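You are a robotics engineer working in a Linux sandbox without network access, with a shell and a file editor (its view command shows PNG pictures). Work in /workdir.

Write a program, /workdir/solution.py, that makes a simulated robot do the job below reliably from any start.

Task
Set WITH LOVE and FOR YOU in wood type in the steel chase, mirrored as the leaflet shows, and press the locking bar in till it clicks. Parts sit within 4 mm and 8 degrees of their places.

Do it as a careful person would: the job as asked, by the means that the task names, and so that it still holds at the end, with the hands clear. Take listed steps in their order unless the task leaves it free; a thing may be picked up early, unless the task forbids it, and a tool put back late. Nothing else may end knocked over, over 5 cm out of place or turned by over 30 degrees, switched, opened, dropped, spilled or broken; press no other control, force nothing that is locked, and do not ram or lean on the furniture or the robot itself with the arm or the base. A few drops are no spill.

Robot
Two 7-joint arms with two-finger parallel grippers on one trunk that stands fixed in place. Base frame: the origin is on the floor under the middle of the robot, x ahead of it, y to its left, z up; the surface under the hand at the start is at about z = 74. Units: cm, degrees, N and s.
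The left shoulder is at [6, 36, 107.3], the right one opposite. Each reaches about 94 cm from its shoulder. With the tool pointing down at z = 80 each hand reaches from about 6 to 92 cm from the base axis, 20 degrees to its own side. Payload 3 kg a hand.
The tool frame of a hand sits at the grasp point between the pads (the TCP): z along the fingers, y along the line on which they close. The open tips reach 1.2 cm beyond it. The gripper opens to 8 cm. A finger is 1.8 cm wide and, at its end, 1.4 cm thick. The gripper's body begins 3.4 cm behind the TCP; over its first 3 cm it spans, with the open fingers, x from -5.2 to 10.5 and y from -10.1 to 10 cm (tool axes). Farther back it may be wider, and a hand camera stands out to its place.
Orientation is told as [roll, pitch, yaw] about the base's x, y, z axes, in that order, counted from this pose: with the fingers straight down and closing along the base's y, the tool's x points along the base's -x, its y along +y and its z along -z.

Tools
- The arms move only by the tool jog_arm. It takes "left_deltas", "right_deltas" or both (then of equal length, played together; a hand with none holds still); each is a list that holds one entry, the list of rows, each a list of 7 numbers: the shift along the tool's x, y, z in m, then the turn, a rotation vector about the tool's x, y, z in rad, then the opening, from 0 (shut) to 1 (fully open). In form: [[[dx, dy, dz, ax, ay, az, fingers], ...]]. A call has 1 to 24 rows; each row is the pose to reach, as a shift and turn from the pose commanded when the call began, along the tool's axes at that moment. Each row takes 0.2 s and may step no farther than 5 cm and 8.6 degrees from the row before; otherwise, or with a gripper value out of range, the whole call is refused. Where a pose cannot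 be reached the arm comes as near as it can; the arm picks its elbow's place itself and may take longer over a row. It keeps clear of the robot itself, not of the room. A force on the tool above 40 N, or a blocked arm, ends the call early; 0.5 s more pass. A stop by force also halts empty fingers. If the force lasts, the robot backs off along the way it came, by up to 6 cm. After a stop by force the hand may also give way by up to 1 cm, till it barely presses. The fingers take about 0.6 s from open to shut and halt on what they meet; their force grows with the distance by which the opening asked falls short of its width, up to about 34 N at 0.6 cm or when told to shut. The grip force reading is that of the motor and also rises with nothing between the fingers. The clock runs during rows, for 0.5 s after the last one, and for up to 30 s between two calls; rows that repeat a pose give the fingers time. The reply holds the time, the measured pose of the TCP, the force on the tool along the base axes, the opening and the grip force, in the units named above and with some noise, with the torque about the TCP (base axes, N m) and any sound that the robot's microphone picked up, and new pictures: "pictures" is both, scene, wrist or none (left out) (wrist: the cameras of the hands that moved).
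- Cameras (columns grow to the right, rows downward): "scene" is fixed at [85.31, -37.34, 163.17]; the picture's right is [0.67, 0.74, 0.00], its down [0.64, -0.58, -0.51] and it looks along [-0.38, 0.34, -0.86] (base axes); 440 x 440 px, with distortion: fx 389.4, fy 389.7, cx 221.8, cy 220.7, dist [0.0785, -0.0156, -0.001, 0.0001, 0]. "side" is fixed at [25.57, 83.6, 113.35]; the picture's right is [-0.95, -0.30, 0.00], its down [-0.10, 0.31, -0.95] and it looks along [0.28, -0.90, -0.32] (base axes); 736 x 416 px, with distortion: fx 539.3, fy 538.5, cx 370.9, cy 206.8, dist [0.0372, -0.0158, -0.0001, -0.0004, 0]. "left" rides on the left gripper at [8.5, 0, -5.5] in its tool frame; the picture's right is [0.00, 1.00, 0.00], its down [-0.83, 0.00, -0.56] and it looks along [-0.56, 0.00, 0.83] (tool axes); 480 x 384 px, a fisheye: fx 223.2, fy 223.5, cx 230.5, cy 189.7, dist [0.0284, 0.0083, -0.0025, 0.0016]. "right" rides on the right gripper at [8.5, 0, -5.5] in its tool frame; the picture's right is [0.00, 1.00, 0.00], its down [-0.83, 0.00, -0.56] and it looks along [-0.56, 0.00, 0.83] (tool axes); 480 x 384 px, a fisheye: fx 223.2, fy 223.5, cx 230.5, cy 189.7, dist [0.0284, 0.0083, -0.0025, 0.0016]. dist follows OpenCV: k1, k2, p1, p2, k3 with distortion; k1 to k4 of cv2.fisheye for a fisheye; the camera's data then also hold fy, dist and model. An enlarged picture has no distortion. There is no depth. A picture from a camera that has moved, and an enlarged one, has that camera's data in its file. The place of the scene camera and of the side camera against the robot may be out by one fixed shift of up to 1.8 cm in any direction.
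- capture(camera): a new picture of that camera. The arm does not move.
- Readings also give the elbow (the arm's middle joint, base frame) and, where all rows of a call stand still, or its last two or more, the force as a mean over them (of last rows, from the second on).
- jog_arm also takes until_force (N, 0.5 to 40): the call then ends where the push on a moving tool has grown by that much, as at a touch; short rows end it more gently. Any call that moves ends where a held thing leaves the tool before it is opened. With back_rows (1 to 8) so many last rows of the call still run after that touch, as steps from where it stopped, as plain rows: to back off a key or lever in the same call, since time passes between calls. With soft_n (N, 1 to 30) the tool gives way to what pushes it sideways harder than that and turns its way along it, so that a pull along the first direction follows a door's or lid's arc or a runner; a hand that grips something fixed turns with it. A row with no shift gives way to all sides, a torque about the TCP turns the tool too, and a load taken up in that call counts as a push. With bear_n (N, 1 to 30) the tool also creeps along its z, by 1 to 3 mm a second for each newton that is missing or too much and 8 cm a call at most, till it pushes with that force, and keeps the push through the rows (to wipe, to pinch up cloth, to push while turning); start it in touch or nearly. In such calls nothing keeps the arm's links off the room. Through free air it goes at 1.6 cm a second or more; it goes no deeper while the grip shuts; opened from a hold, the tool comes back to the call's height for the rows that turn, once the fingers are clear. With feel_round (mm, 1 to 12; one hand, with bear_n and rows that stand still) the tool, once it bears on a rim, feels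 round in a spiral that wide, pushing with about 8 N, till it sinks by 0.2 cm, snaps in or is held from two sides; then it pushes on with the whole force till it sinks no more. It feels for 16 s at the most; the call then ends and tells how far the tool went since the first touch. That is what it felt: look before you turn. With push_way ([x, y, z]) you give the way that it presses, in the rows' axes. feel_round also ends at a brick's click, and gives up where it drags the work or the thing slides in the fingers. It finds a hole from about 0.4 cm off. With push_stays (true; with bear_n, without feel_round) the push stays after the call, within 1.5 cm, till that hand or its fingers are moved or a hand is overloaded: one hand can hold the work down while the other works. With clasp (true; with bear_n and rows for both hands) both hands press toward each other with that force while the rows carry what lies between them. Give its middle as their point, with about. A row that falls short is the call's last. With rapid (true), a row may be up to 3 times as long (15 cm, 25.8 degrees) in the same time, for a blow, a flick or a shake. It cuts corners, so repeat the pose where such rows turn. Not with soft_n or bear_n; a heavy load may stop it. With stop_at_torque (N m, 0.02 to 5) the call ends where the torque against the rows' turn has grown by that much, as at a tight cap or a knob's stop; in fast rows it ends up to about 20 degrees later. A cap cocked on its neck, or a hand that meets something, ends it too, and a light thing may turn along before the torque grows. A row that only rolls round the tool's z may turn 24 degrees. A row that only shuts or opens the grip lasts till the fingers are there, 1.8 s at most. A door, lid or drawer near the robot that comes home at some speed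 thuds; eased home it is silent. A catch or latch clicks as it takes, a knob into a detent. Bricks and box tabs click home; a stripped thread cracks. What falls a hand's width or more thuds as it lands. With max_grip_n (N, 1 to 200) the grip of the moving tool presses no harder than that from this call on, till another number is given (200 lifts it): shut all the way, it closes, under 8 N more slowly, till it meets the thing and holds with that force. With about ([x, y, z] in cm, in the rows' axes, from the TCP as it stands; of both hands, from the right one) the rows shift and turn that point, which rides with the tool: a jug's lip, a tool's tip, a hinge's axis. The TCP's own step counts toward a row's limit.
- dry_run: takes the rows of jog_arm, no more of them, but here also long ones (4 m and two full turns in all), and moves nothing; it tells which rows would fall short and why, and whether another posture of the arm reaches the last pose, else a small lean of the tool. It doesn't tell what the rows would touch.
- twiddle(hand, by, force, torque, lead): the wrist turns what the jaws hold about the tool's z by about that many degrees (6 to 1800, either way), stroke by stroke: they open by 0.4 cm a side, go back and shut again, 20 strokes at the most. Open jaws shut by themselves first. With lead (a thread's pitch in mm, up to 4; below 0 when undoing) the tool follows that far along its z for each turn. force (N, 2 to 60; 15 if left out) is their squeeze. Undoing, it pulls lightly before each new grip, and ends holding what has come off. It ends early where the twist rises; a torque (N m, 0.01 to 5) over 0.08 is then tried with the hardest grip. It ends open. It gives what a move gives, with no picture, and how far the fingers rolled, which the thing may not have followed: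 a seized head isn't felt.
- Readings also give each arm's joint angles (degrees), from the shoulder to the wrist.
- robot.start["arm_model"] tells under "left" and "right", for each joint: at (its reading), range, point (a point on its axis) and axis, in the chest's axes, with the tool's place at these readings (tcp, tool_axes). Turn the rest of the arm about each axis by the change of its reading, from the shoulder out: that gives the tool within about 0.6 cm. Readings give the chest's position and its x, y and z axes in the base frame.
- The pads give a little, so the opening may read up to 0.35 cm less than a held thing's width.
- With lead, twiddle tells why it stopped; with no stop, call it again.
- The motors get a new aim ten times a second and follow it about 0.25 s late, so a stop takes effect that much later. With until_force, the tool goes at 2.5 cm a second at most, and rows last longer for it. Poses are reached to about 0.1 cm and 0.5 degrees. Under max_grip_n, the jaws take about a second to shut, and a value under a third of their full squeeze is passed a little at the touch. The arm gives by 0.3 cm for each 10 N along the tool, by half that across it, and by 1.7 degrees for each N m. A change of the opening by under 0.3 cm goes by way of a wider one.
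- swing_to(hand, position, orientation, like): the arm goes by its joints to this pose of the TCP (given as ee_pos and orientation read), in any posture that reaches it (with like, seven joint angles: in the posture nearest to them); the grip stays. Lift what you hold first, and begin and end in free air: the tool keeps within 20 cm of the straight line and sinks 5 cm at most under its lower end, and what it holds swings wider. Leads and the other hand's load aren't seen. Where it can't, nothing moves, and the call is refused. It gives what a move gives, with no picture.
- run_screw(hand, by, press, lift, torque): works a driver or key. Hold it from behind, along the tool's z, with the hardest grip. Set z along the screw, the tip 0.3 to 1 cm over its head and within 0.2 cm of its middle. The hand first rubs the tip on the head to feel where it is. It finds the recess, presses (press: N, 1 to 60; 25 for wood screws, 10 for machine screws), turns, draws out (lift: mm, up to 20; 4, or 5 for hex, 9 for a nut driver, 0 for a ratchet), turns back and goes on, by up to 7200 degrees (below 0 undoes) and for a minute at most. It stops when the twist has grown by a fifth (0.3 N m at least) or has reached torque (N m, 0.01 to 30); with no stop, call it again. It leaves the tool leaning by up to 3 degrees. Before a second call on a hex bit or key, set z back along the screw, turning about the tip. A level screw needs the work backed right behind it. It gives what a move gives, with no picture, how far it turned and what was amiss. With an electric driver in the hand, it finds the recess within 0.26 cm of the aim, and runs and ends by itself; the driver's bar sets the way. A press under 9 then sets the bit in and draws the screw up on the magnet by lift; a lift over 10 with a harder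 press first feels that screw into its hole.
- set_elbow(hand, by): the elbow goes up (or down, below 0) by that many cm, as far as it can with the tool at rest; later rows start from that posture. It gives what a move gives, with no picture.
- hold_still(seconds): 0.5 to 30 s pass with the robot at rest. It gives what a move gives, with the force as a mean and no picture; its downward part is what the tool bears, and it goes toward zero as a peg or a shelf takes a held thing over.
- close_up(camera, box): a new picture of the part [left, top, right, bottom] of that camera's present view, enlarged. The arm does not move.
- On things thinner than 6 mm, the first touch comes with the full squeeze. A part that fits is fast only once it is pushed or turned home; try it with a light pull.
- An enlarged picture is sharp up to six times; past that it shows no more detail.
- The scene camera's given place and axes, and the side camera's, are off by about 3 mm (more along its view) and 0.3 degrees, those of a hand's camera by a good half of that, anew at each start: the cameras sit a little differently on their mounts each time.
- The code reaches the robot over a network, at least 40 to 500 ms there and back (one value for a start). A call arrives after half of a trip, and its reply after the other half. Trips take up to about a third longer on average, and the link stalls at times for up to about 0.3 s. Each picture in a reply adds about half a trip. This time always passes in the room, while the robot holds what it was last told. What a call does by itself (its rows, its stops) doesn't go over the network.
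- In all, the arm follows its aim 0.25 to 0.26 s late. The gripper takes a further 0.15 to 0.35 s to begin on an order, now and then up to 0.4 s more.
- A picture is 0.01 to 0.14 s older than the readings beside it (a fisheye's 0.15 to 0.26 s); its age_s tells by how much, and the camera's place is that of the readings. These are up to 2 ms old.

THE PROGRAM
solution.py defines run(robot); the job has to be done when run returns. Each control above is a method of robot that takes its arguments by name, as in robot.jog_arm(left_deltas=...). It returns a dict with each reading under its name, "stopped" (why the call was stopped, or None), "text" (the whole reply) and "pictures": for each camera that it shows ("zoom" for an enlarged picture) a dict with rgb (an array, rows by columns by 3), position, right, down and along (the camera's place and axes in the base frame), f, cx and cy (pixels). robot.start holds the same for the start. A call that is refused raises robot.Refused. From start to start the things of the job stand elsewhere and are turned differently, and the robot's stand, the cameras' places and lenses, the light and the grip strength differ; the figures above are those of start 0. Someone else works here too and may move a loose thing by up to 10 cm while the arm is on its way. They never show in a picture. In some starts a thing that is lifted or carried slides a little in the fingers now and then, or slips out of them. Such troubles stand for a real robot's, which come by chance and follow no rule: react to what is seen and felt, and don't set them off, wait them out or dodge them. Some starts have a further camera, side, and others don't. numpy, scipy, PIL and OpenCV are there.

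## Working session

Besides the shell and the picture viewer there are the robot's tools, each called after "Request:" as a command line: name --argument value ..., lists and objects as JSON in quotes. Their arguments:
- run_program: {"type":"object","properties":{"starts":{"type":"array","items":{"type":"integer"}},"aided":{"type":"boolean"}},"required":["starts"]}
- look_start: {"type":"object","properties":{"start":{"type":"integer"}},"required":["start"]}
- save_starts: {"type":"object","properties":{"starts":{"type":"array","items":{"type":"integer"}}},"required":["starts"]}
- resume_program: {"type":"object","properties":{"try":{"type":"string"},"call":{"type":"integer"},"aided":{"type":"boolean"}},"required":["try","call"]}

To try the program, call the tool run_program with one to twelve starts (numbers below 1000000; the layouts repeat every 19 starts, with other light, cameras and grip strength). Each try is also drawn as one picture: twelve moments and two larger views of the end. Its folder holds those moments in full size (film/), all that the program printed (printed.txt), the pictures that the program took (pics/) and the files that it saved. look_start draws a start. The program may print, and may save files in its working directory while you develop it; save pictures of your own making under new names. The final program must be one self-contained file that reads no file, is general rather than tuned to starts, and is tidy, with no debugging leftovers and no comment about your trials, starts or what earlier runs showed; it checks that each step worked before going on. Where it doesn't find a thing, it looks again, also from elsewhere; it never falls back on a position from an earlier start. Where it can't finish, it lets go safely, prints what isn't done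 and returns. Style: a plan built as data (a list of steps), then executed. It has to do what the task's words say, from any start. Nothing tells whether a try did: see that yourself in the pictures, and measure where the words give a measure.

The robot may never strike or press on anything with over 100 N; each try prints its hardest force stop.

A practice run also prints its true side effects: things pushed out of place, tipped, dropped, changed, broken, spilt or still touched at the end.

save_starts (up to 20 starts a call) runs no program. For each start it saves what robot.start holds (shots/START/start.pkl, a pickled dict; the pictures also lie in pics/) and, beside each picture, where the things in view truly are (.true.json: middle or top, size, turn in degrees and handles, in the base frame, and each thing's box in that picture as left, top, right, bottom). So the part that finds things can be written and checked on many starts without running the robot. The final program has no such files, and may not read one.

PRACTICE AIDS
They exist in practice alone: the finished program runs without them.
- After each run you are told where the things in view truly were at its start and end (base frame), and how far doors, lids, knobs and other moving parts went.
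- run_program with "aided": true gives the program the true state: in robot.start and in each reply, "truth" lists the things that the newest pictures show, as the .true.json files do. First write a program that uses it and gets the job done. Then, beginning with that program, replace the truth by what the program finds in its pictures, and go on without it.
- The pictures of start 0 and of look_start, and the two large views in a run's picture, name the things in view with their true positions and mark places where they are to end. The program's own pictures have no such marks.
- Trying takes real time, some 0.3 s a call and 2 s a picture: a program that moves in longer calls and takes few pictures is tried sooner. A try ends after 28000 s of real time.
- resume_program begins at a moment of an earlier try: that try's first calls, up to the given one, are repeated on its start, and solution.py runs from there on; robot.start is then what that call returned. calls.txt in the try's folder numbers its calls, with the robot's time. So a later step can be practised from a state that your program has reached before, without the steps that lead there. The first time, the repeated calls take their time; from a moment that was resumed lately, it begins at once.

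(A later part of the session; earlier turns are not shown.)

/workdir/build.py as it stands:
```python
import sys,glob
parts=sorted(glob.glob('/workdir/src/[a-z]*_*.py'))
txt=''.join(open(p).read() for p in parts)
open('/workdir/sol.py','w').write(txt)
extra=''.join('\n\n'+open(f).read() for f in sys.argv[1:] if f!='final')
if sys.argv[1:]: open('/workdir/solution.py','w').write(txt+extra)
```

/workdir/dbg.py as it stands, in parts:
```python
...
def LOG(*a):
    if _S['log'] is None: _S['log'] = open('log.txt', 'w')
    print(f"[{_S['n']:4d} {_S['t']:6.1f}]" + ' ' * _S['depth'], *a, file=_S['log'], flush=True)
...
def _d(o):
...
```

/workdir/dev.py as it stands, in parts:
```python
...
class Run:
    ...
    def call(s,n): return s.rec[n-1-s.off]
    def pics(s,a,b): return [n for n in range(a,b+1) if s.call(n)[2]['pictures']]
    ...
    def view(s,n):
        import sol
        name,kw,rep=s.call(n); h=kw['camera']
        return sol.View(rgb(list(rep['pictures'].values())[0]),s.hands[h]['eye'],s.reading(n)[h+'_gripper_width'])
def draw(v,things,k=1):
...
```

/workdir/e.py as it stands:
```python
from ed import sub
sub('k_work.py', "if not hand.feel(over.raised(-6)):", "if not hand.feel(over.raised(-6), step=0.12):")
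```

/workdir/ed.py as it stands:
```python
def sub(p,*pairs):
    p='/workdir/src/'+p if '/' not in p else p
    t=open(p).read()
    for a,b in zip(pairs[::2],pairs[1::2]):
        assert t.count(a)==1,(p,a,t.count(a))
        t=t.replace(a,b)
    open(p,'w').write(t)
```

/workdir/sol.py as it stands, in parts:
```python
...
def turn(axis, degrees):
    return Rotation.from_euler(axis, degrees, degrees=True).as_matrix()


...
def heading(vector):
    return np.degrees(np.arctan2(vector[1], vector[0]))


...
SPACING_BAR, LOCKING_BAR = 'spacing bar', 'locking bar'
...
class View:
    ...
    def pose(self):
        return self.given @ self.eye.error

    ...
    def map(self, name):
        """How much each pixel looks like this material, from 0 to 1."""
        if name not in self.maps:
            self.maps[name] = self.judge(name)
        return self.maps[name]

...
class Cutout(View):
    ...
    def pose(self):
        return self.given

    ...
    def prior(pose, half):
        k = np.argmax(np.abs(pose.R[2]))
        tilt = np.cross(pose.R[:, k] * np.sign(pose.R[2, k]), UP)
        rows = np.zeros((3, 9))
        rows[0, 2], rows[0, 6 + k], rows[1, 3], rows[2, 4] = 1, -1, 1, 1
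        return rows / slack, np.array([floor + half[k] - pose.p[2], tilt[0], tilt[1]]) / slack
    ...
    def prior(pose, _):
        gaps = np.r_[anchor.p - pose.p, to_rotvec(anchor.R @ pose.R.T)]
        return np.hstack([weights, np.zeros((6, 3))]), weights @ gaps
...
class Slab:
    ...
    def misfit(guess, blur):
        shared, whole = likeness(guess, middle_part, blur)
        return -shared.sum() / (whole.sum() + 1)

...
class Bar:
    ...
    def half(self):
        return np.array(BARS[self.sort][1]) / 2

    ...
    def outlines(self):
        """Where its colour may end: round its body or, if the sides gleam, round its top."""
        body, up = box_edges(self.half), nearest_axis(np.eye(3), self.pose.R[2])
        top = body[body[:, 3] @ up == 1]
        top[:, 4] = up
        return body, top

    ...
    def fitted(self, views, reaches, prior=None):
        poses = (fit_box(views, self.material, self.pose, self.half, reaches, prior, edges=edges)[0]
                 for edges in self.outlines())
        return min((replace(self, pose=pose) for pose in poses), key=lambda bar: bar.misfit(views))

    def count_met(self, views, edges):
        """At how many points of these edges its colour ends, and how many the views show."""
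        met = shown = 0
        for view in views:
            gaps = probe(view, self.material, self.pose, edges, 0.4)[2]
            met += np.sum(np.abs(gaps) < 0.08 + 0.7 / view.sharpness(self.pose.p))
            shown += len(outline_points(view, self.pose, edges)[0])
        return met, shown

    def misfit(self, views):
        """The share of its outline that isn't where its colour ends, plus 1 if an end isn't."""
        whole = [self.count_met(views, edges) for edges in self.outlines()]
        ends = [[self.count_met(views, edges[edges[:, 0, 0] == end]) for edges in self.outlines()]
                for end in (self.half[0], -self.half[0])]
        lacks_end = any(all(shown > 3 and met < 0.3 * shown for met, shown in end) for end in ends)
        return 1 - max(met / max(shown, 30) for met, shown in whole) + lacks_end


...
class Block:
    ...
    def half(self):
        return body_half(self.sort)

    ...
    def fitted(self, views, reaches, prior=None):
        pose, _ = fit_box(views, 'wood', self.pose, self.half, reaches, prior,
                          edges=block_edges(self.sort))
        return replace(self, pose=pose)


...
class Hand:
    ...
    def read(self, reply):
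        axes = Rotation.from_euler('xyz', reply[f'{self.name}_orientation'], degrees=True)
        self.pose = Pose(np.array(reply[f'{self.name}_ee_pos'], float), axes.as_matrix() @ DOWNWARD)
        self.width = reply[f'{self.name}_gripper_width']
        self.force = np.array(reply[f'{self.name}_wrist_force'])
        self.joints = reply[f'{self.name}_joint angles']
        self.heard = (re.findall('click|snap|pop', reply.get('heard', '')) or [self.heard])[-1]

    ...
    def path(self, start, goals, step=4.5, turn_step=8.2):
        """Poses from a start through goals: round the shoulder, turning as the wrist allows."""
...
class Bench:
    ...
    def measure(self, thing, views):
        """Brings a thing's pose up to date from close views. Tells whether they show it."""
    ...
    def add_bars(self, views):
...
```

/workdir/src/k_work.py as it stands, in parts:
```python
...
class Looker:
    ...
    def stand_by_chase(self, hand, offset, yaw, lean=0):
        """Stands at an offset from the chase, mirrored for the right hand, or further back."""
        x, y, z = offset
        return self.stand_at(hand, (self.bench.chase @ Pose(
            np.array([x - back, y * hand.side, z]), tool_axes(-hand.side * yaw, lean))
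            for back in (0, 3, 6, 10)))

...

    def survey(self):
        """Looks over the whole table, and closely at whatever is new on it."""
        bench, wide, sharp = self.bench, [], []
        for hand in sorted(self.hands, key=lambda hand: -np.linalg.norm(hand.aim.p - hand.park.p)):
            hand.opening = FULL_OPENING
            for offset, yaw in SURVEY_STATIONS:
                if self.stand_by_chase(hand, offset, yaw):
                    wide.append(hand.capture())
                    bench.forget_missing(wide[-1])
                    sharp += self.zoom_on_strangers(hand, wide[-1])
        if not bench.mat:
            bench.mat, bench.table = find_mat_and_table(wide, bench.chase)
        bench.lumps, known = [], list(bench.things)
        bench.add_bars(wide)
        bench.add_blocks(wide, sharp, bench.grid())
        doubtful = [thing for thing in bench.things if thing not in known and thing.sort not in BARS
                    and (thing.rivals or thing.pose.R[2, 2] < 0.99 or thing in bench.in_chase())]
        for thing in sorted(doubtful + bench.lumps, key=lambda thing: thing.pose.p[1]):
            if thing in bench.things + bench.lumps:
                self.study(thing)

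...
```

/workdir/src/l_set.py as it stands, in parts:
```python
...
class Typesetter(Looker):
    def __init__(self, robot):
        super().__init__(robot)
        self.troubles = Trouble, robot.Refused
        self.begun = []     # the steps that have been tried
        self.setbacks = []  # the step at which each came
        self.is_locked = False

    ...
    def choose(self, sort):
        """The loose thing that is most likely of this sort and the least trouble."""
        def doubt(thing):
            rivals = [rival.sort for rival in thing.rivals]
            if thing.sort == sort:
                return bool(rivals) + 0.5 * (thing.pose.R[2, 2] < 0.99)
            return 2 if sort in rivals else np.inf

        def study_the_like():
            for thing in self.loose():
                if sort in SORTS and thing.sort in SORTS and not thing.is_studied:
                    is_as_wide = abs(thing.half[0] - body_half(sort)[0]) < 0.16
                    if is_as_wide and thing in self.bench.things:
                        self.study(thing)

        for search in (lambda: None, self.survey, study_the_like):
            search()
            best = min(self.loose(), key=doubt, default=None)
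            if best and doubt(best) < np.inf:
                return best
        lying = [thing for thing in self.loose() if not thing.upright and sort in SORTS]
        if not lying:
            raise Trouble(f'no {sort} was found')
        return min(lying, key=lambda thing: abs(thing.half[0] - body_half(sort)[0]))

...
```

View /workdir/w/b.png

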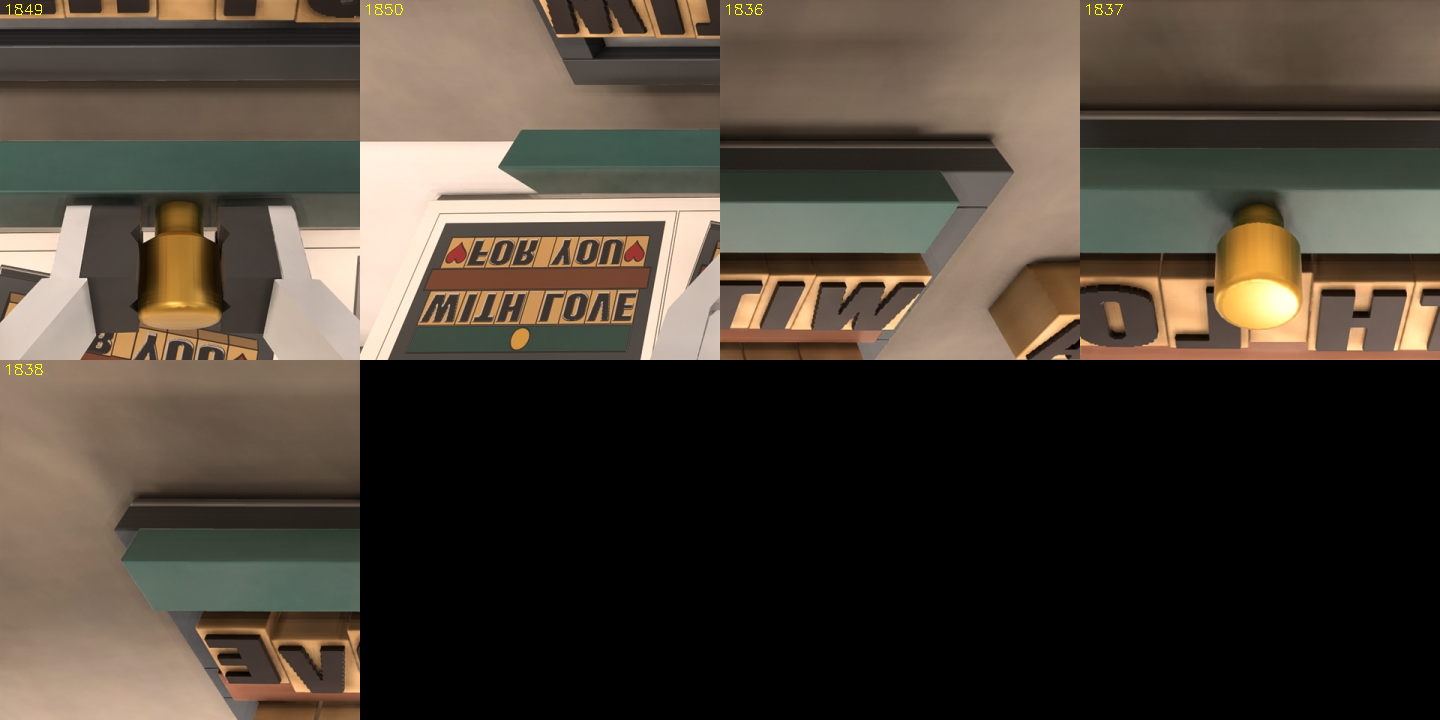

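View /workdir/w/a.png

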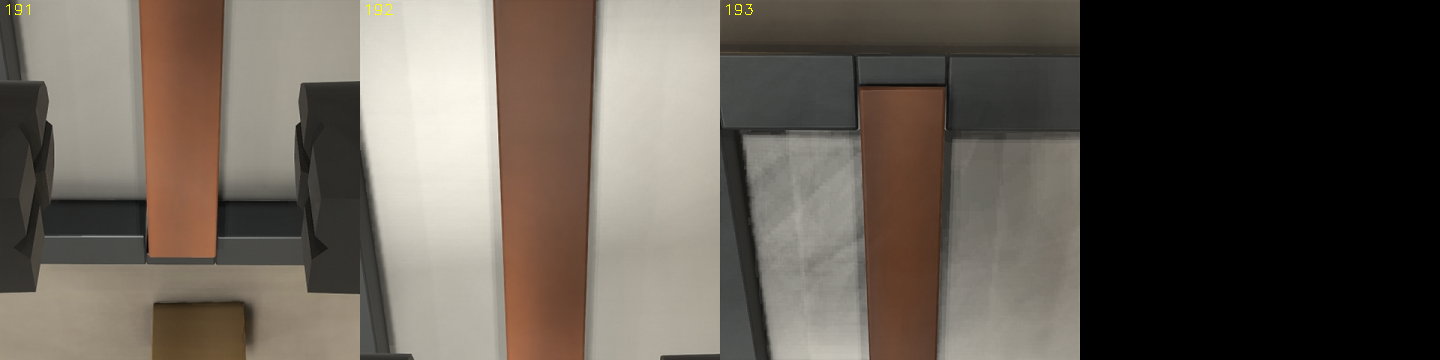

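```bash
cd /workdir; cat > t72.py <<'EOF'
from dev import *
from sol import *
np.set_printoptions(precision=2, suppress=True, linewidth=220)
R=Run('023_start209',1); B=R.bench; bar=[t for t in B.things if t.sort==SPACING_BAR][0]
views=[R.view(k) for k in (191,192,193)]
print(bar.pose.p)
def rep(b):
    print(b.pose.p,heading(b.pose.R[:,0]),'mf',b.misfit(views),[b.count_met(views,e) for e in b.outlines()],[[b.count_met(views,e[e[:,0,0]==end]) for e in b.outlines()] for end in (b.half[0],-b.half[0])])
rep(bar); print(B.measure(bar,views)); rep(bar)
f=bar.fitted(views,(0.7,0.5,0.3,0.15,0.1),B.prior(bar)); rep(f)
cv2.imwrite('w/a.png',np.hstack([cv2.resize(x,(360,360)) for v in (views[0],views[2]) for x in (draw(v,[f]),np.dstack([v.map('brown')*255]*3).astype(np.uint8))]))
EOF
OMP_NUM_THREADS=1 python3 t72.py; grep -h "left spacing bar" runs/01[789]_*/log.txt runs/02[23]_*/log.txt | sed 's/.*mf/mf/' | sort | uniq -c | tr '\n' ' '
```

```text
[62.43  0.55 75.82]
[62.43  0.55 75.82] 89.86843760743633 mf 1.078125 [(np.int64(59), 64), (np.int64(59), 64)] [[(np.int64(5), 5), (np.int64(5), 5)], [(np.int64(0), 5), (np.int64(0), 5)]]
False
[62.43  0.55 75.82] 89.86843760743633 mf 1.078125 [(np.int64(59), 64), (np.int64(59), 64)] [[(np.int64(5), 5), (np.int64(5), 5)], [(np.int64(0), 5), (np.int64(0), 5)]]
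[62.47  0.53 75.82] 89.94635766365494 mf 1.078125 [(np.int64(59), 64), (np.int64(59), 64)] [[(np.int64(5), 5), (np.int64(5), 5)], [(np.int64(0), 5), (np.int64(0), 5)]]
      1 [ 108  146.8] > pick left spacing bar@[27.18 -8.18 74.61] tilt0 yaw80.2 take [27.35 -7.2  75.51] yaw-99.8 lean-0.0 roll-0.0 open2.2 leave [47.42 -8.48 76.71] yaw-90.2 lean-0.0 roll0.0       1 [ 109  150.8]  > confirm left spacing bar@[27.18 -8.18 74.61] tilt0 yaw80.2       1 [ 116  154.4] > pick left spacing bar@[49.48 15.92 75.48] tilt0 yaw174.2 take [50.48 15.81 76.38] yaw-185.8 lean-0.0 roll-0.0 open3.2 leave [52.35  1.52 76.68] yaw-90.0 lean-0.0 roll0.0       1 [ 117  158.7]  > confirm left spacing bar@[49.48 15.92 75.48] tilt0 yaw174.2       1 [ 126  170.6] > pick left spacing bar@[37.84  0.67 75.52] tilt0 yaw90.6 take [37.82  1.67 76.42] yaw-89.4 lean0.0 roll0.0 open3.2 leave [47.37  1.51 76.72] yaw-90.1 lean-0.0 roll-0.0       1 [ 126  171.4] > pick left spacing bar@[27.01 -8.2  74.61] tilt0 yaw80.2 take [27.18 -7.21 75.51] yaw-99.8 lean0.0 roll-0.0 open2.2 leave [47.39 -8.5  76.71] yaw-90.2 lean0.0 roll0.0       1 [ 127  175.4]  > confirm left spacing bar@[27.01 -8.2  74.61] tilt0 yaw80.2       1 [ 128  151.1] > pick left spacing bar@[42.89  0.52 75.5 ] tilt0 yaw90.6 take [42.88  1.52 76.41] yaw-89.4 lean0.0 roll0.0 open3.2 leave [52.37  1.46 76.71] yaw-90.2 lean-0.0 roll0.0       1 [ 128  178.9]  > confirm left spacing bar@[37.84  0.67 75.52] tilt0 yaw90.6       1 [ 129  156.1]  > confirm left spacing bar@[42.89  0.52 75.5 ] tilt0 yaw90.6       1 [ 138  184.1] > pick left spacing bar@[49.42 15.92 75.52] tilt0 yaw174.1 take [50.42 15.82 76.42] yaw-185.9 lean-0.0 roll0.0 open3.2 leave [52.36  1.5  76.72] yaw-90.0 lean-0.0 roll-0.0       1 [ 139  188.1]  > confirm left spacing bar@[49.42 15.92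 75.52] tilt0 yaw174.1       1 [ 140  164.1] > pick left spacing bar@[43.03  0.55 75.5 ] tilt0 yaw90.8 take [43.02  1.55 76.4 ] yaw-89.2 lean-0.0 roll-0.0 open3.2 leave [52.42  1.59 76.71] yaw-89.9 lean-0.0 roll0.0       1 [ 141  168.5]  > confirm left spacing bar@[43.03  0.55 75.5 ] tilt0 yaw90.8       1 [ 145  210.9] > pick left spacing bar@[37.91  0.48 75.52] tilt0 yaw90.8 take [37.9   1.48 76.42] yaw-89.2 lean-0.0 roll-0.0 open3.2 leave [47.39  1.47 76.72] yaw-90.0 lean-0.0 roll0.0       1 [ 146  214.5]  > confirm left spacing bar@[37.91  0.48 75.52] tilt0 yaw90.8       1 [ 147  183.2] > pick left spacing bar@[47.68  7.52 75.51] tilt0 yaw100.3 take [47.5   8.51 76.41] yaw-79.7 lean-0.0 roll0.0 open3.2 leave [57.33  1.48 76.71] yaw-90.1 lean0.0 roll0.0       1 [ 148  170.2] > pick left spacing bar@[52.95  0.51 75.5 ] tilt0 yaw90.9 take [52.94  1.51 76.4 ] yaw-89.1 lean-0.0 roll0.0 open3.2 leave [62.34  1.46 76.71] yaw-90.1 lean-0.0 roll0.0       1 [ 148  187.6]  > confirm left spacing bar@[47.68  7.52 75.51] tilt0 yaw100.3       1 [ 149  174.0] > pick left spacing bar@[52.98  0.58 75.5 ] tilt0 yaw90.7 take [52.96  1.58 76.4 ] yaw-89.3 lean-0.0 roll0.0 open3.2 leave [62.47  1.55 76.7 ] yaw-90.1 lean-0.0 roll0.0       1 [ 149  175.7]  > confirm left spacing bar@[52.95  0.51 75.5 ] tilt0 yaw90.9       1 [ 150  180.3]  > confirm left spacing bar@[52.98  0.58 75.5 ] tilt0 yaw90.7       1 [ 153  225.1] > pick left spacing bar@[37.83  0.51 75.53] tilt0 yaw90.7 take [37.82  1.51 76.43] yaw-89.3 lean-0.0 roll0.0 open3.2 leave [47.33  1.49 76.73] yaw-90.1 lean-0.0 roll-0.0       1 [ 154  229.0]  > confirm left spacing bar@[37.83  0.51 75.53] tilt0 yaw90.7       1 [ 155  205.1] > confirm left spacing bar@[47.32 -9.46 75.9 ] tilt0 yaw89.8       1 [ 159  198.1] > pick left spacing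 bar@[49.49 15.92 75.51] tilt0 yaw174.0 take [48.5  16.02 76.41] yaw-6.0 lean0.0 roll-0.0 open3.2 leave [52.36  1.47 76.71] yaw-90.1 lean-0.0 roll0.0       1 [ 160  201.2]  > confirm left spacing bar@[49.49 15.92 75.51] tilt0 yaw174.0       1 [ 160  210.4] > pick left spacing bar@[52.9   0.57 75.51] tilt0 yaw90.6 take [52.89  1.57 76.41] yaw-89.4 lean-0.0 roll-0.0 open3.2 leave [62.34  1.55 76.71] yaw-90.0 lean0.0 roll-0.0       1 [ 161  216.0]  > confirm left spacing bar@[52.9   0.57 75.51] tilt0 yaw90.6       1 [ 162  235.8] > pick left spacing bar@[52.95  0.55 75.51] tilt0 yaw90.8 take [52.93  1.55 76.41] yaw-89.2 lean-0.0 roll0.0 open3.2 leave [62.46  1.5  76.72] yaw-90.0 lean-0.0 roll0.0       1 [ 163  238.1] > pick left spacing bar@[49.44 15.92 75.5 ] tilt0 yaw173.9 take [48.45 16.03 76.4 ] yaw-6.1 lean0.0 roll-0.0 open3.2 leave [52.39  1.49 76.7 ] yaw-90.1 lean-0.0 roll0.0       1 [ 163  244.7]  > confirm left spacing bar@[52.95  0.55 75.51] tilt0 yaw90.8       1 [ 164  241.5]  > confirm left spacing bar@[49.44 15.92 75.5 ] tilt0 yaw173.9       1 [ 165  195.3] > pick left spacing bar@[47.76  7.64 75.5 ] tilt0 yaw100.7 take [47.57  8.63 76.4 ] yaw-79.3 lean0.0 roll-0.0 open3.2 leave [57.4   1.5  76.71] yaw-90.0 lean0.0 roll0.0       1 [ 166  201.1]  > confirm left spacing bar@[47.76  7.64 75.5 ] tilt0 yaw100.7       1 [ 166  235.4] > pick left spacing bar@[37.86  0.43 75.52] tilt0 yaw90.9 take [37.84  1.43 76.42] yaw-89.1 lean-0.0 roll0.0 open3.2 leave [47.37  1.46 76.72] yaw-90.0 lean-0.0 roll0.0       1 [ 167  239.1]  > confirm left spacing bar@[37.86  0.43 75.52] tilt0 yaw90.9       1 [ 168  199.7] > confirm left spacing bar@[52.42  0.52 75.76] tilt0 yaw90.0       1 [ 174  216.6] > confirm left spacing bar@[57.31  0.52 75.88] tilt0 yaw90.0       1 [ 176  204.4]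 > confirm left spacing bar@[62.35  0.41 75.85] tilt0 yaw89.9       1 [ 177  210.9] > confirm left spacing bar@[62.42  0.55 75.71] tilt0 yaw90.0       1 [ 178  259.1] > confirm left spacing bar@[47.35  0.46 75.83] tilt0 yaw89.7       1 [ 185  211.4] > pick left spacing bar@[52.98  0.53 75.51] tilt0 yaw91.0 take [52.96  1.53 76.41] yaw-89.0 lean-0.0 roll0.0 open3.2 leave [62.43  1.49 76.71] yaw-90.0 lean-0.0 roll0.0       1 [ 186  217.0]  > confirm left spacing bar@[52.98  0.53 75.51] tilt0 yaw91.0       1 [ 190  219.4] > pick left spacing bar@[52.94  0.51 75.5 ] tilt0 yaw91.0 take [52.93  1.51 76.4 ] yaw-89.0 lean-0.0 roll0.0 open3.2 leave [62.38  1.52 76.7 ] yaw-89.9 lean-0.0 roll0.0       1 [ 190  279.2] > pick left spacing bar@[42.92  0.57 75.51] tilt0 yaw90.8 take [42.9   1.57 76.41] yaw-89.2 lean-0.0 roll0.0 open3.2 leave [52.42  1.53 76.71] yaw-90.0 lean-0.0 roll0.0       1 [ 191  224.3]  > confirm left spacing bar@[52.94  0.51 75.5 ] tilt0 yaw91.0       1 [ 191  254.3] > confirm left spacing bar@[62.33  0.49 75.85] tilt1 yaw90.2       1 [ 192  278.1] > confirm left spacing bar@[52.37  0.51 75.94] tilt0 yaw90.1       1 [ 192  287.2]  > confirm left spacing bar@[42.92  0.57 75.51] tilt0 yaw90.8       1 [ 193  270.2] > confirm left spacing bar@[47.39  0.46 75.82] tilt0 yaw90.0       1 [ 210  242.8] > confirm left spacing bar@[62.41  0.55 75.77] tilt0 yaw90.0       1 [ 217  253.0] > confirm left spacing bar@[62.32  0.54 75.79] tilt0 yaw90.1       1 [ 222  329.9] > confirm left spacing bar@[52.37  0.45 75.77] tilt0 yaw90.2       1 [ 240  286.9] > pick left spacing bar@[48.94 13.97 75.51] tilt0 yaw100.7 take [48.76 14.95 76.41] yaw-79.3 lean-0.0 roll0.0 open3.2 leave [57.4   1.5  76.71] yaw-90.0 lean0.0 roll0.0       1 [ 241  289.8]  > confirm left spacing bar@[48.94 13.97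 75.51] tilt0 yaw100.7       1 [ 254  331.2] > pick left spacing bar@[51.27 13.1  76.21] tilt4 yaw160.0 take [48.87 13.98 76.94] yaw-20.0 lean-4.0 roll-0.0 open2.2 leave [52.36  2.97 76.71] yaw-90.1 lean-0.0 roll0.0       1 [ 255  334.7]  > confirm left spacing bar@[51.27 13.1  76.21] tilt4 yaw160.0       1 [ 279  364.1] > confirm left spacing bar@[52.35  0.42 75.74] tilt0 yaw90.0      16 mf 0.00 
```

View /workdir/w/a.png

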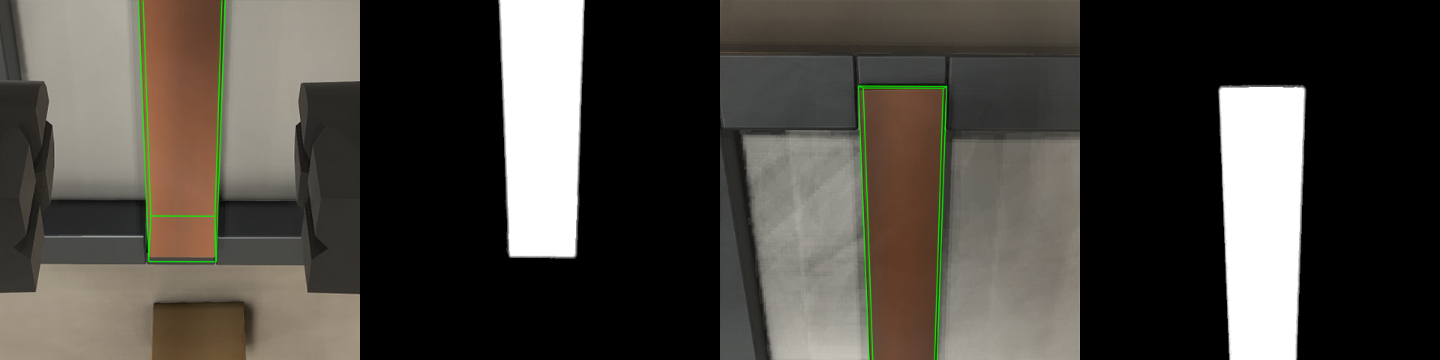

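```bash
cd /workdir; python3 - <<'EOF'
from ed import sub
sub('f_bench.py','''    def count_met(self, views, edges):''','''    def count_met(self, views, edges, slack):''',
'''np.abs(gaps) < 0.08 + 0.7 / view''','''np.abs(gaps) < slack + 0.7 / view''',
'''[self.count_met(views, edges) for edges in self.outlines()]''','''[self.count_met(views, edges, 0.08) for edges in self.outlines()]''',
'''        ends = [[self.count_met(views, edges[edges[:, 0, 0] == end]) for edges in self.outlines()]
                for end in (self.half[0], -self.half[0])]''','''        ends = [[self.count_met(views, edges[edges[:, 0, 0] == end], 0.22)
                 for edges in self.outlines()] for end in (self.half[0], -self.half[0])]''')
EOF
python3 build.py
cat > t73.py <<'EOF'
"""roll scores of the locking bar in every survey that found it"""
from dev import *
from sol import *
import re,os
np.set_printoptions(precision=2, suppress=True, linewidth=220)
def roll_of(p): 
    ax=turn('z',heading(p.R[:,0])); return round(np.degrees(np.arctan2(-(p.R[:,2]@ax[:,1]),p.R[2,2])))
for run in sys.argv[1:]:
    L=open(f'runs/{run}/log.txt').read().split('\n'); R=None; a=None; k=0
    for l in L:
        m=re.match(r'\[ *(\d+) ',l)
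        if not m: continue
        if '> survey' in l: a=int(m[1])
        if '==== STEP' in l: k=int(l.split('STEP')[1].split()[0])
        if re.search(r'\] +locking bar@',l):
            try: R=Run(run,k if os.path.exists(f'runs/{run}/state{k:02d}.pkl') else 'end')
            except Exception as e: print(run,'x'); break
            B=R.bench; B.things=[t for t in B.things if t.sort!=LOCKING_BAR]
            try: wide=[R.view(c) for c in R.pics(a,int(m[1])) if R.call(c)[0]=='capture']
            except Exception: break
            B.add_bars(wide); bar=B.things[-1]
            print(run,a,bar.sort[:4],bar.pose.p,roll_of(bar.pose),'was',l.split('@')[1][:32],'mf %.2f'%bar.misfit(wide))
EOF
export OMP_NUM_THREADS=1; (python3 t73.py 020_start100 020_start101 020_start102 020_start104 021_start101 021_start102 021_start104 022_start113 022_start200 022_start201 022_start202 022_start203 > w/o1.txt 2>&1 &  python3 t73.py 023_start207 023_start208 023_start209 023_start211 023_start212 023_start213 > w/o2.txt 2>&1; wait); cat w/o1.txt w/o2.txt | cut -c1-130
```

```text
020_start100 44 lock [44.86  4.3  75.41] -9 was [44.86  4.3  75.41] tilt10 yaw11 mf 0.40
020_start100 167 lock [ 49.19 -13.8   75.51] 0 was [ 49.19 -13.8   75.51] tilt0 yaw mf 0.31
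020_start100 238 lock [ 48.57 -13.85  75.51] 0 was [ 48.57 -13.85  75.51] tilt0 yaw mf 0.24
020_start100 313 lock [ 47.52 -13.91  75.51] 0 was [ 47.52 -13.91  75.51] tilt0 yaw mf 0.28
020_start101 44 lock [32.51  0.58 75.51] 0 was [32.51  0.58 75.51] tilt0 yaw89. mf 0.23
020_start101 198 lock [32.67 -9.35 75.51] 0 was [32.67 -9.35 75.51] tilt0 yaw91. mf 0.20
020_start101 259 lock [ 50.1  -27.33  75.52] 0 was [ 50.1  -27.33  75.52] tilt0 yaw mf 0.23
020_start101 307 lock [ 48.82 -28.    75.52] 0 was [ 48.84 -27.97  75.52] tilt0 yaw mf 0.26
020_start102 44 lock [47.49  0.54 75.52] 0 was [47.49  0.54 75.52] tilt0 yaw88. mf 0.34
020_start102 205 lock [ 56.45 -17.    75.52] 0 was [ 56.45 -17.    75.52] tilt0 yaw mf 0.34
020_start102 274 lock [ 54.24 -18.55  75.52] 0 was [ 54.24 -18.55  75.52] tilt0 yaw mf 0.37
020_start102 335 lock [ 54.75 -17.02  75.52] 0 was [ 54.75 -17.02  75.52] tilt0 yaw mf 0.26
020_start104 44 lock [34.66 -6.81 75.33] -16 was [34.66 -6.81 75.33] tilt16 yaw10 mf 0.35
020_start104 205 lock [ 37.88 -13.99  75.53] 0 was [ 37.88 -13.99  75.53] tilt0 yaw mf 0.21
020_start104 261 lock [ 38.58 -13.82  75.53] 0 was [ 38.58 -13.82  75.53] tilt0 yaw mf 0.20
020_start104 314 lock [ 37.44 -13.95  75.53] 0 was [ 37.44 -13.95  75.53] tilt0 yaw mf 0.20
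021_start101 45 lock [32.56  0.52 75.52] 0 was [32.56  0.52 75.52] tilt0 yaw89. mf 0.19
021_start102 45 lock [47.52  0.42 75.48] 0 was [47.52  0.42 75.48] tilt0 yaw88. mf 0.33
021_start102 212 lock [ 49.79 -27.55  75.78] 90 was [ 49.79 -27.55  75.78] tilt90 ya mf 0.38
021_start102 286 lock [ 49.96 -27.51  75.48] 0 was [ 49.96 -27.51  75.48] tilt0 yaw mf 0.34
021_start102 354 lock [ 52.85 -27.44  75.48] 0 was [ 52.85 -27.44  75.48] tilt0 yaw mf 0.36
021_start102 416 lock [ 52.85 -27.57  75.78] 90 was [ 52.85 -27.57  75.78] tilt90 ya mf 0.41
021_start102 469 lock [ 53.97 -20.75  75.78] 90 was [ 53.97 -20.75  75.78] tilt90 ya mf 0.25
021_start104 45 lock [34.68 -6.83 75.3 ] -16 was [34.68 -6.83 75.3 ] tilt16 yaw10 mf 0.31
021_start104 220 lock [ 38.02 -13.9   75.81] -90 was [ 38.02 -13.9   75.81] tilt90 ya mf 0.19
021_start104 290 lock [ 38.73 -19.88  75.51] 0 was [ 38.73 -19.88  75.51] tilt0 yaw mf 0.21
022_start113 45 lock [36.48 -2.91 75.51] 0 was [36.48 -2.91 75.51] tilt0 yaw87. mf 0.31
022_start113 1566 lock [56.4  -0.68 78.04] 0 was [56.4  -0.68 78.04] tilt0 yaw89. mf 0.18
022_start200 45 lock [37.33 -5.07 75.51] 0 was [37.33 -5.07 75.51] tilt0 yaw91. mf 0.24
022_start201 45 lock [42.53 -4.47 75.49] 0 was [42.53 -4.47 75.49] tilt0 yaw88. mf 0.20
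022_start202 45 lock [42.48  0.61 75.51] 0 was [42.48  0.61 75.51] tilt0 yaw89. mf 0.21
022_start203 45 lock [38.86 -8.82 75.18] -12 was [38.9  -8.69 75.18] tilt13 yaw75 mf 0.46
023_start207 45 lock [32.51  0.41 75.52] 0 was [32.51  0.41 75.52] tilt0 yaw89. mf 0.27
023_start207 1785 lock [53.22  1.06 76.81] 17 was [53.22  1.06 76.81] tilt17 yaw90 mf 0.23
023_start207 1934 lock [36.17  0.78 75.52] 0 was [36.17  0.78 75.52] tilt0 yaw90. mf 0.23
023_start208 45 lock [36.47 -2.87 75.48] 0 was [36.47 -2.87 75.48] tilt0 yaw87. mf 0.37
023_start208 1747 lock [56.63 -0.45 76.09] 90 was [56.63 -0.45 76.09] tilt90 yaw90 mf 0.43
023_start208 1867 lock [56.73 -0.62 76.88] 90 was [56.73 -0.62 76.88] tilt90 yaw89 mf 0.39
023_start208 1944 lock [41.33 -0.19 75.48] 0 was [41.33 -0.19 75.48] tilt0 yaw88. mf 0.25
023_start209 45 lock [47.54  0.49 75.52] 0 was [47.54  0.49 75.52] tilt0 yaw88. mf 0.22
023_start209 1608 lock [65.9   5.09 78.12] 0 was [65.9   5.09 78.12] tilt1 yaw89. mf 0.18
023_start209 1747 lock [63.48 17.61 75.52] 0 was [63.48 17.61 75.52] tilt0 yaw150 mf 0.20
023_start211 45 lock [31.81 17.38 74.6 ] 0 was [31.81 17.38 74.6 ] tilt0 yaw85. mf 0.42
023_start211 1402 lock [58.08 -3.89 76.8 ] -31 was [58.1  -3.91 76.79] tilt1 yaw90. mf 0.23
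023_start211 2005 lock [41.45 -4.2  75.5 ] 0 was [41.45 -4.2  75.5 ] tilt0 yaw90. mf 0.21
023_start212 44 lock [37.87 37.95 74.62] 0 was [37.79 38.05 74.62] tilt0 yaw145 mf 0.52
023_start212 1481 lock [43.   34.54 75.16] 5 was [43.04 34.49 75.16] tilt6 yaw151 mf 0.27
023_start212 1614 lock [51.98 -2.11 76.43] 90 was [52.05 -1.88 76.12] tilt90 yaw91 mf 0.41
023_start212 1687 lock [36.46 -1.86 75.82] -90 was [36.46 -1.86 75.82] tilt90 yaw89 mf 0.21
023_start212 1742 lock [36.1  -1.8  75.52] 0 was [36.1  -1.8  75.52] tilt0 yaw89. mf 0.25
023_start213 45 lock [42.49 -4.51 75.51] 0 was [42.49 -4.51 75.51] tilt0 yaw88. mf 0.31
023_start213 1933 lock [ 60.75 -11.92  78.1 ] 0 was [ 60.75 -11.92  78.1 ] tilt1 yaw mf 0.24
023_start213 2083 lock [ 50.77 -20.44  75.51] 0 was [ 50.77 -20.44  75.51] tilt0 yaw mf 0.31
```

```bash
cd /workdir; grep -l Traceback runs/0{17,18,19,22,23}_*/log.txt; python3 - <<'EOF'
from ed import sub
sub('k_work.py','''    def survey(self):
        """Looks over the whole table, and closely at whatever is new on it."""''','''    def survey(self, outward=0):
        """Looks over the whole table, and closely at whatever is new on it.

        The hands stand so many cm further out than usual, and are turned accordingly."""''',
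'''                if self.stand_by_chase(hand, offset, yaw):
                    wide.append''','''                if self.stand_by_chase(hand, np.add(offset, (0, outward, 0)), yaw - 2 * outward):
                    wide.append''')
sub('l_set.py','''        def study_the_like():''','''        def look_from_elsewhere():
            self.survey(outward=7 * (-1) ** len(self.setbacks))

        def study_the_like():''',
'''(lambda: None, self.survey, study_the_like)''','''(lambda: None, look_from_elsewhere, study_the_like)''',
'''        self.troubles = Trouble, robot.Refused
''','''        # Pictures that make no sense may also end in one of the last two.
        self.troubles = Trouble, robot.Refused, ValueError, cv2.error
''')
EOF
cat > w/opt.py <<'EOF'
STOP_STEP=0
def _ts(self, _f=Typesetter.take_stock):
    _f(self); B = self.bench; T0 = list(B.things)
    for out in (7, -7):
        B.things = []; LOG('OUTWARD', out); self.survey(out)
        miss = [t for t in T0 if not any(u.sort == t.sort and np.linalg.norm(u.pose.p - t.pose.p) < 0.6 for u in B.things)]
        LOG('RESULT', out, len(T0), len(B.things), len(B.lumps), 'miss', _d(miss))
        print(out, len(T0), len(B.things), len(B.lumps), 'miss', _d(miss))
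Typesetter.take_stock = _ts
EOF
sed -n 1,200p mock.py | head -80; python3 build.py dbg.py w/opt.py
```

```text
"""control-flow test with a kinematic fake robot; perception is stubbed"""
import sys,time,pickle,copy
import dev, solution as sol
sys.modules['sol']=sol
from solution import *
from solution import _Proxy,_S,_d
class Fake:
    class Refused(Exception): pass
    def __init__(s,st): s.start=st; s.rep={k:v for k,v in st.items() if k!='pictures'}; s.t=0; s.T=None; s.rng=np.random.default_rng(1); s.p_drop=0
    def out(s,stopped=None,**k): return {**s.rep,'t':s.t,'stopped':stopped,'text':'','pictures':{},**k}
    def dry_run(s,**k): return {'text':'every row is in reach'}
    def swing_to(s,hand,position,orientation,like): s.rep[hand+'_ee_pos']=position; s.rep[hand+'_orientation']=orientation; return s.out()
    def jog_arm(s,until_force=None,bear_n=None,**k):
        (key,rows),=k.items(); h=key[:-7]; hand=getattr(s.T,h); rows=np.array(rows[0]); assert len(rows)<=24
        prev=np.zeros(6)
        for r in rows:
            assert np.linalg.norm(r[:3]-prev[:3])<=0.05 and angle_between(from_rotvec(r[3:6]),from_rotvec(prev[3:6]))<=8.6,(r,prev); prev=r
        p=hand.aim@Pose(rows[-1,:3]*100,from_rotvec(rows[-1,3:6])); stop=None; s.t+=0.2*len(rows)+0.7
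        if until_force and hand.load:
            t=replace(hand.load,pose=p@hand.load.pose); low=t.pose.out(box_corners(t.half))[:,2].min(); f=float(s.T.bench.floor(t.pose.p))
            if low<f: p=p.raised(f-low); stop='touch'
        w=rows[-1,6]*8
        if hand.load: w=max(w,hand.width) if s.rng.random()>s.p_drop else 0; 
        elif w==0: w=s.want
        if hand.load and w==0: s.lost=hand.origin,hand.load
        s.rep.update({h+'_ee_pos':p.p,h+'_orientation':Rotation.from_matrix(p.R@DOWNWARD.T).as_euler('xyz',degrees=True),h+'_gripper_width':w,h+'_wrist_force':[0,0,0]})
        return s.out(stop,**({'heard':'snap'} if bear_n and bear_n>20 else {}))
def go(run,p_drop=0):
    st=dev.recorded(run)[0]; F=Fake(st); F.p_drop=p_drop; F.lost=None
    T=Typesetter(_Proxy(F)); F.T=T; T.bench=b=dev.state(run,0)[1]
    T.check_chase=lambda:[]; Bench.add_rider=lambda s,v:None
    def survey():
        if F.lost: b.things.append(replace(F.lost[1],pose=F.lost[0])); F.lost=None
    T.survey=survey
    def study(t):
        R=least_turn(nearest_axis(t.pose.R,UP),UP)@t.pose.R; t.pose=Pose(np.r_[t.pose.p[:2],b.floor(t.pose.p)+np.abs(R[2])@t.half],R); t.rivals=(); return [t]
    T.study=study; T.confirm=lambda h,t:True; T.look_in_hand=lambda h:None; T.close_views=lambda h,t:[]; Bench.measure=lambda s,t,v:t in s.things
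    sol.FILM=(); sol.DROPS={}; sol.shows_chase=lambda *a:True; Hand.capture=lambda s:None
    pick=T.pick
    def p(c): F.want=KNOB_WIDTH if c.thing.sort==LOCKING_BAR else 2*np.abs(c.load.R[1])@c.thing.half; return pick(c)
    T.pick=p; over=[0,0]; mv=Hand.move; tr=T.travel
    def travel(h,g):
        def move(*r): over[0]+=bool(T.passes_over_type(h,list(r))); over[1]+=len(r)>1; return mv(h,*r)
        h.move=move
        try: tr(h,g)
        finally: del h.move
    T.travel=travel
    t=time.time(); T.work(); T.leave_off(); print(run,[s.sort for s in T.open_steps()],'sim',round(F.t),'cpu',round(time.time()-t),'over type, detours',over)
import os; os.makedirs('w/mock',exist_ok=True)
_o=open
sol.open=lambda f,m='r':_o('w/mock/'+f,m)
for a in sys.argv[1:]:
    r,_,p=a.partition(':'); go(r,float(p or 0))
```

```bash
cd /workdir; sed -i 's/    def survey():/    def survey(outward=0):/' mock.py; python3 -c "import ast;ast.parse(open('solution.py').read())"; awk 'length>100' src/[a-z]*_*.py
```

```text
(no output)
```

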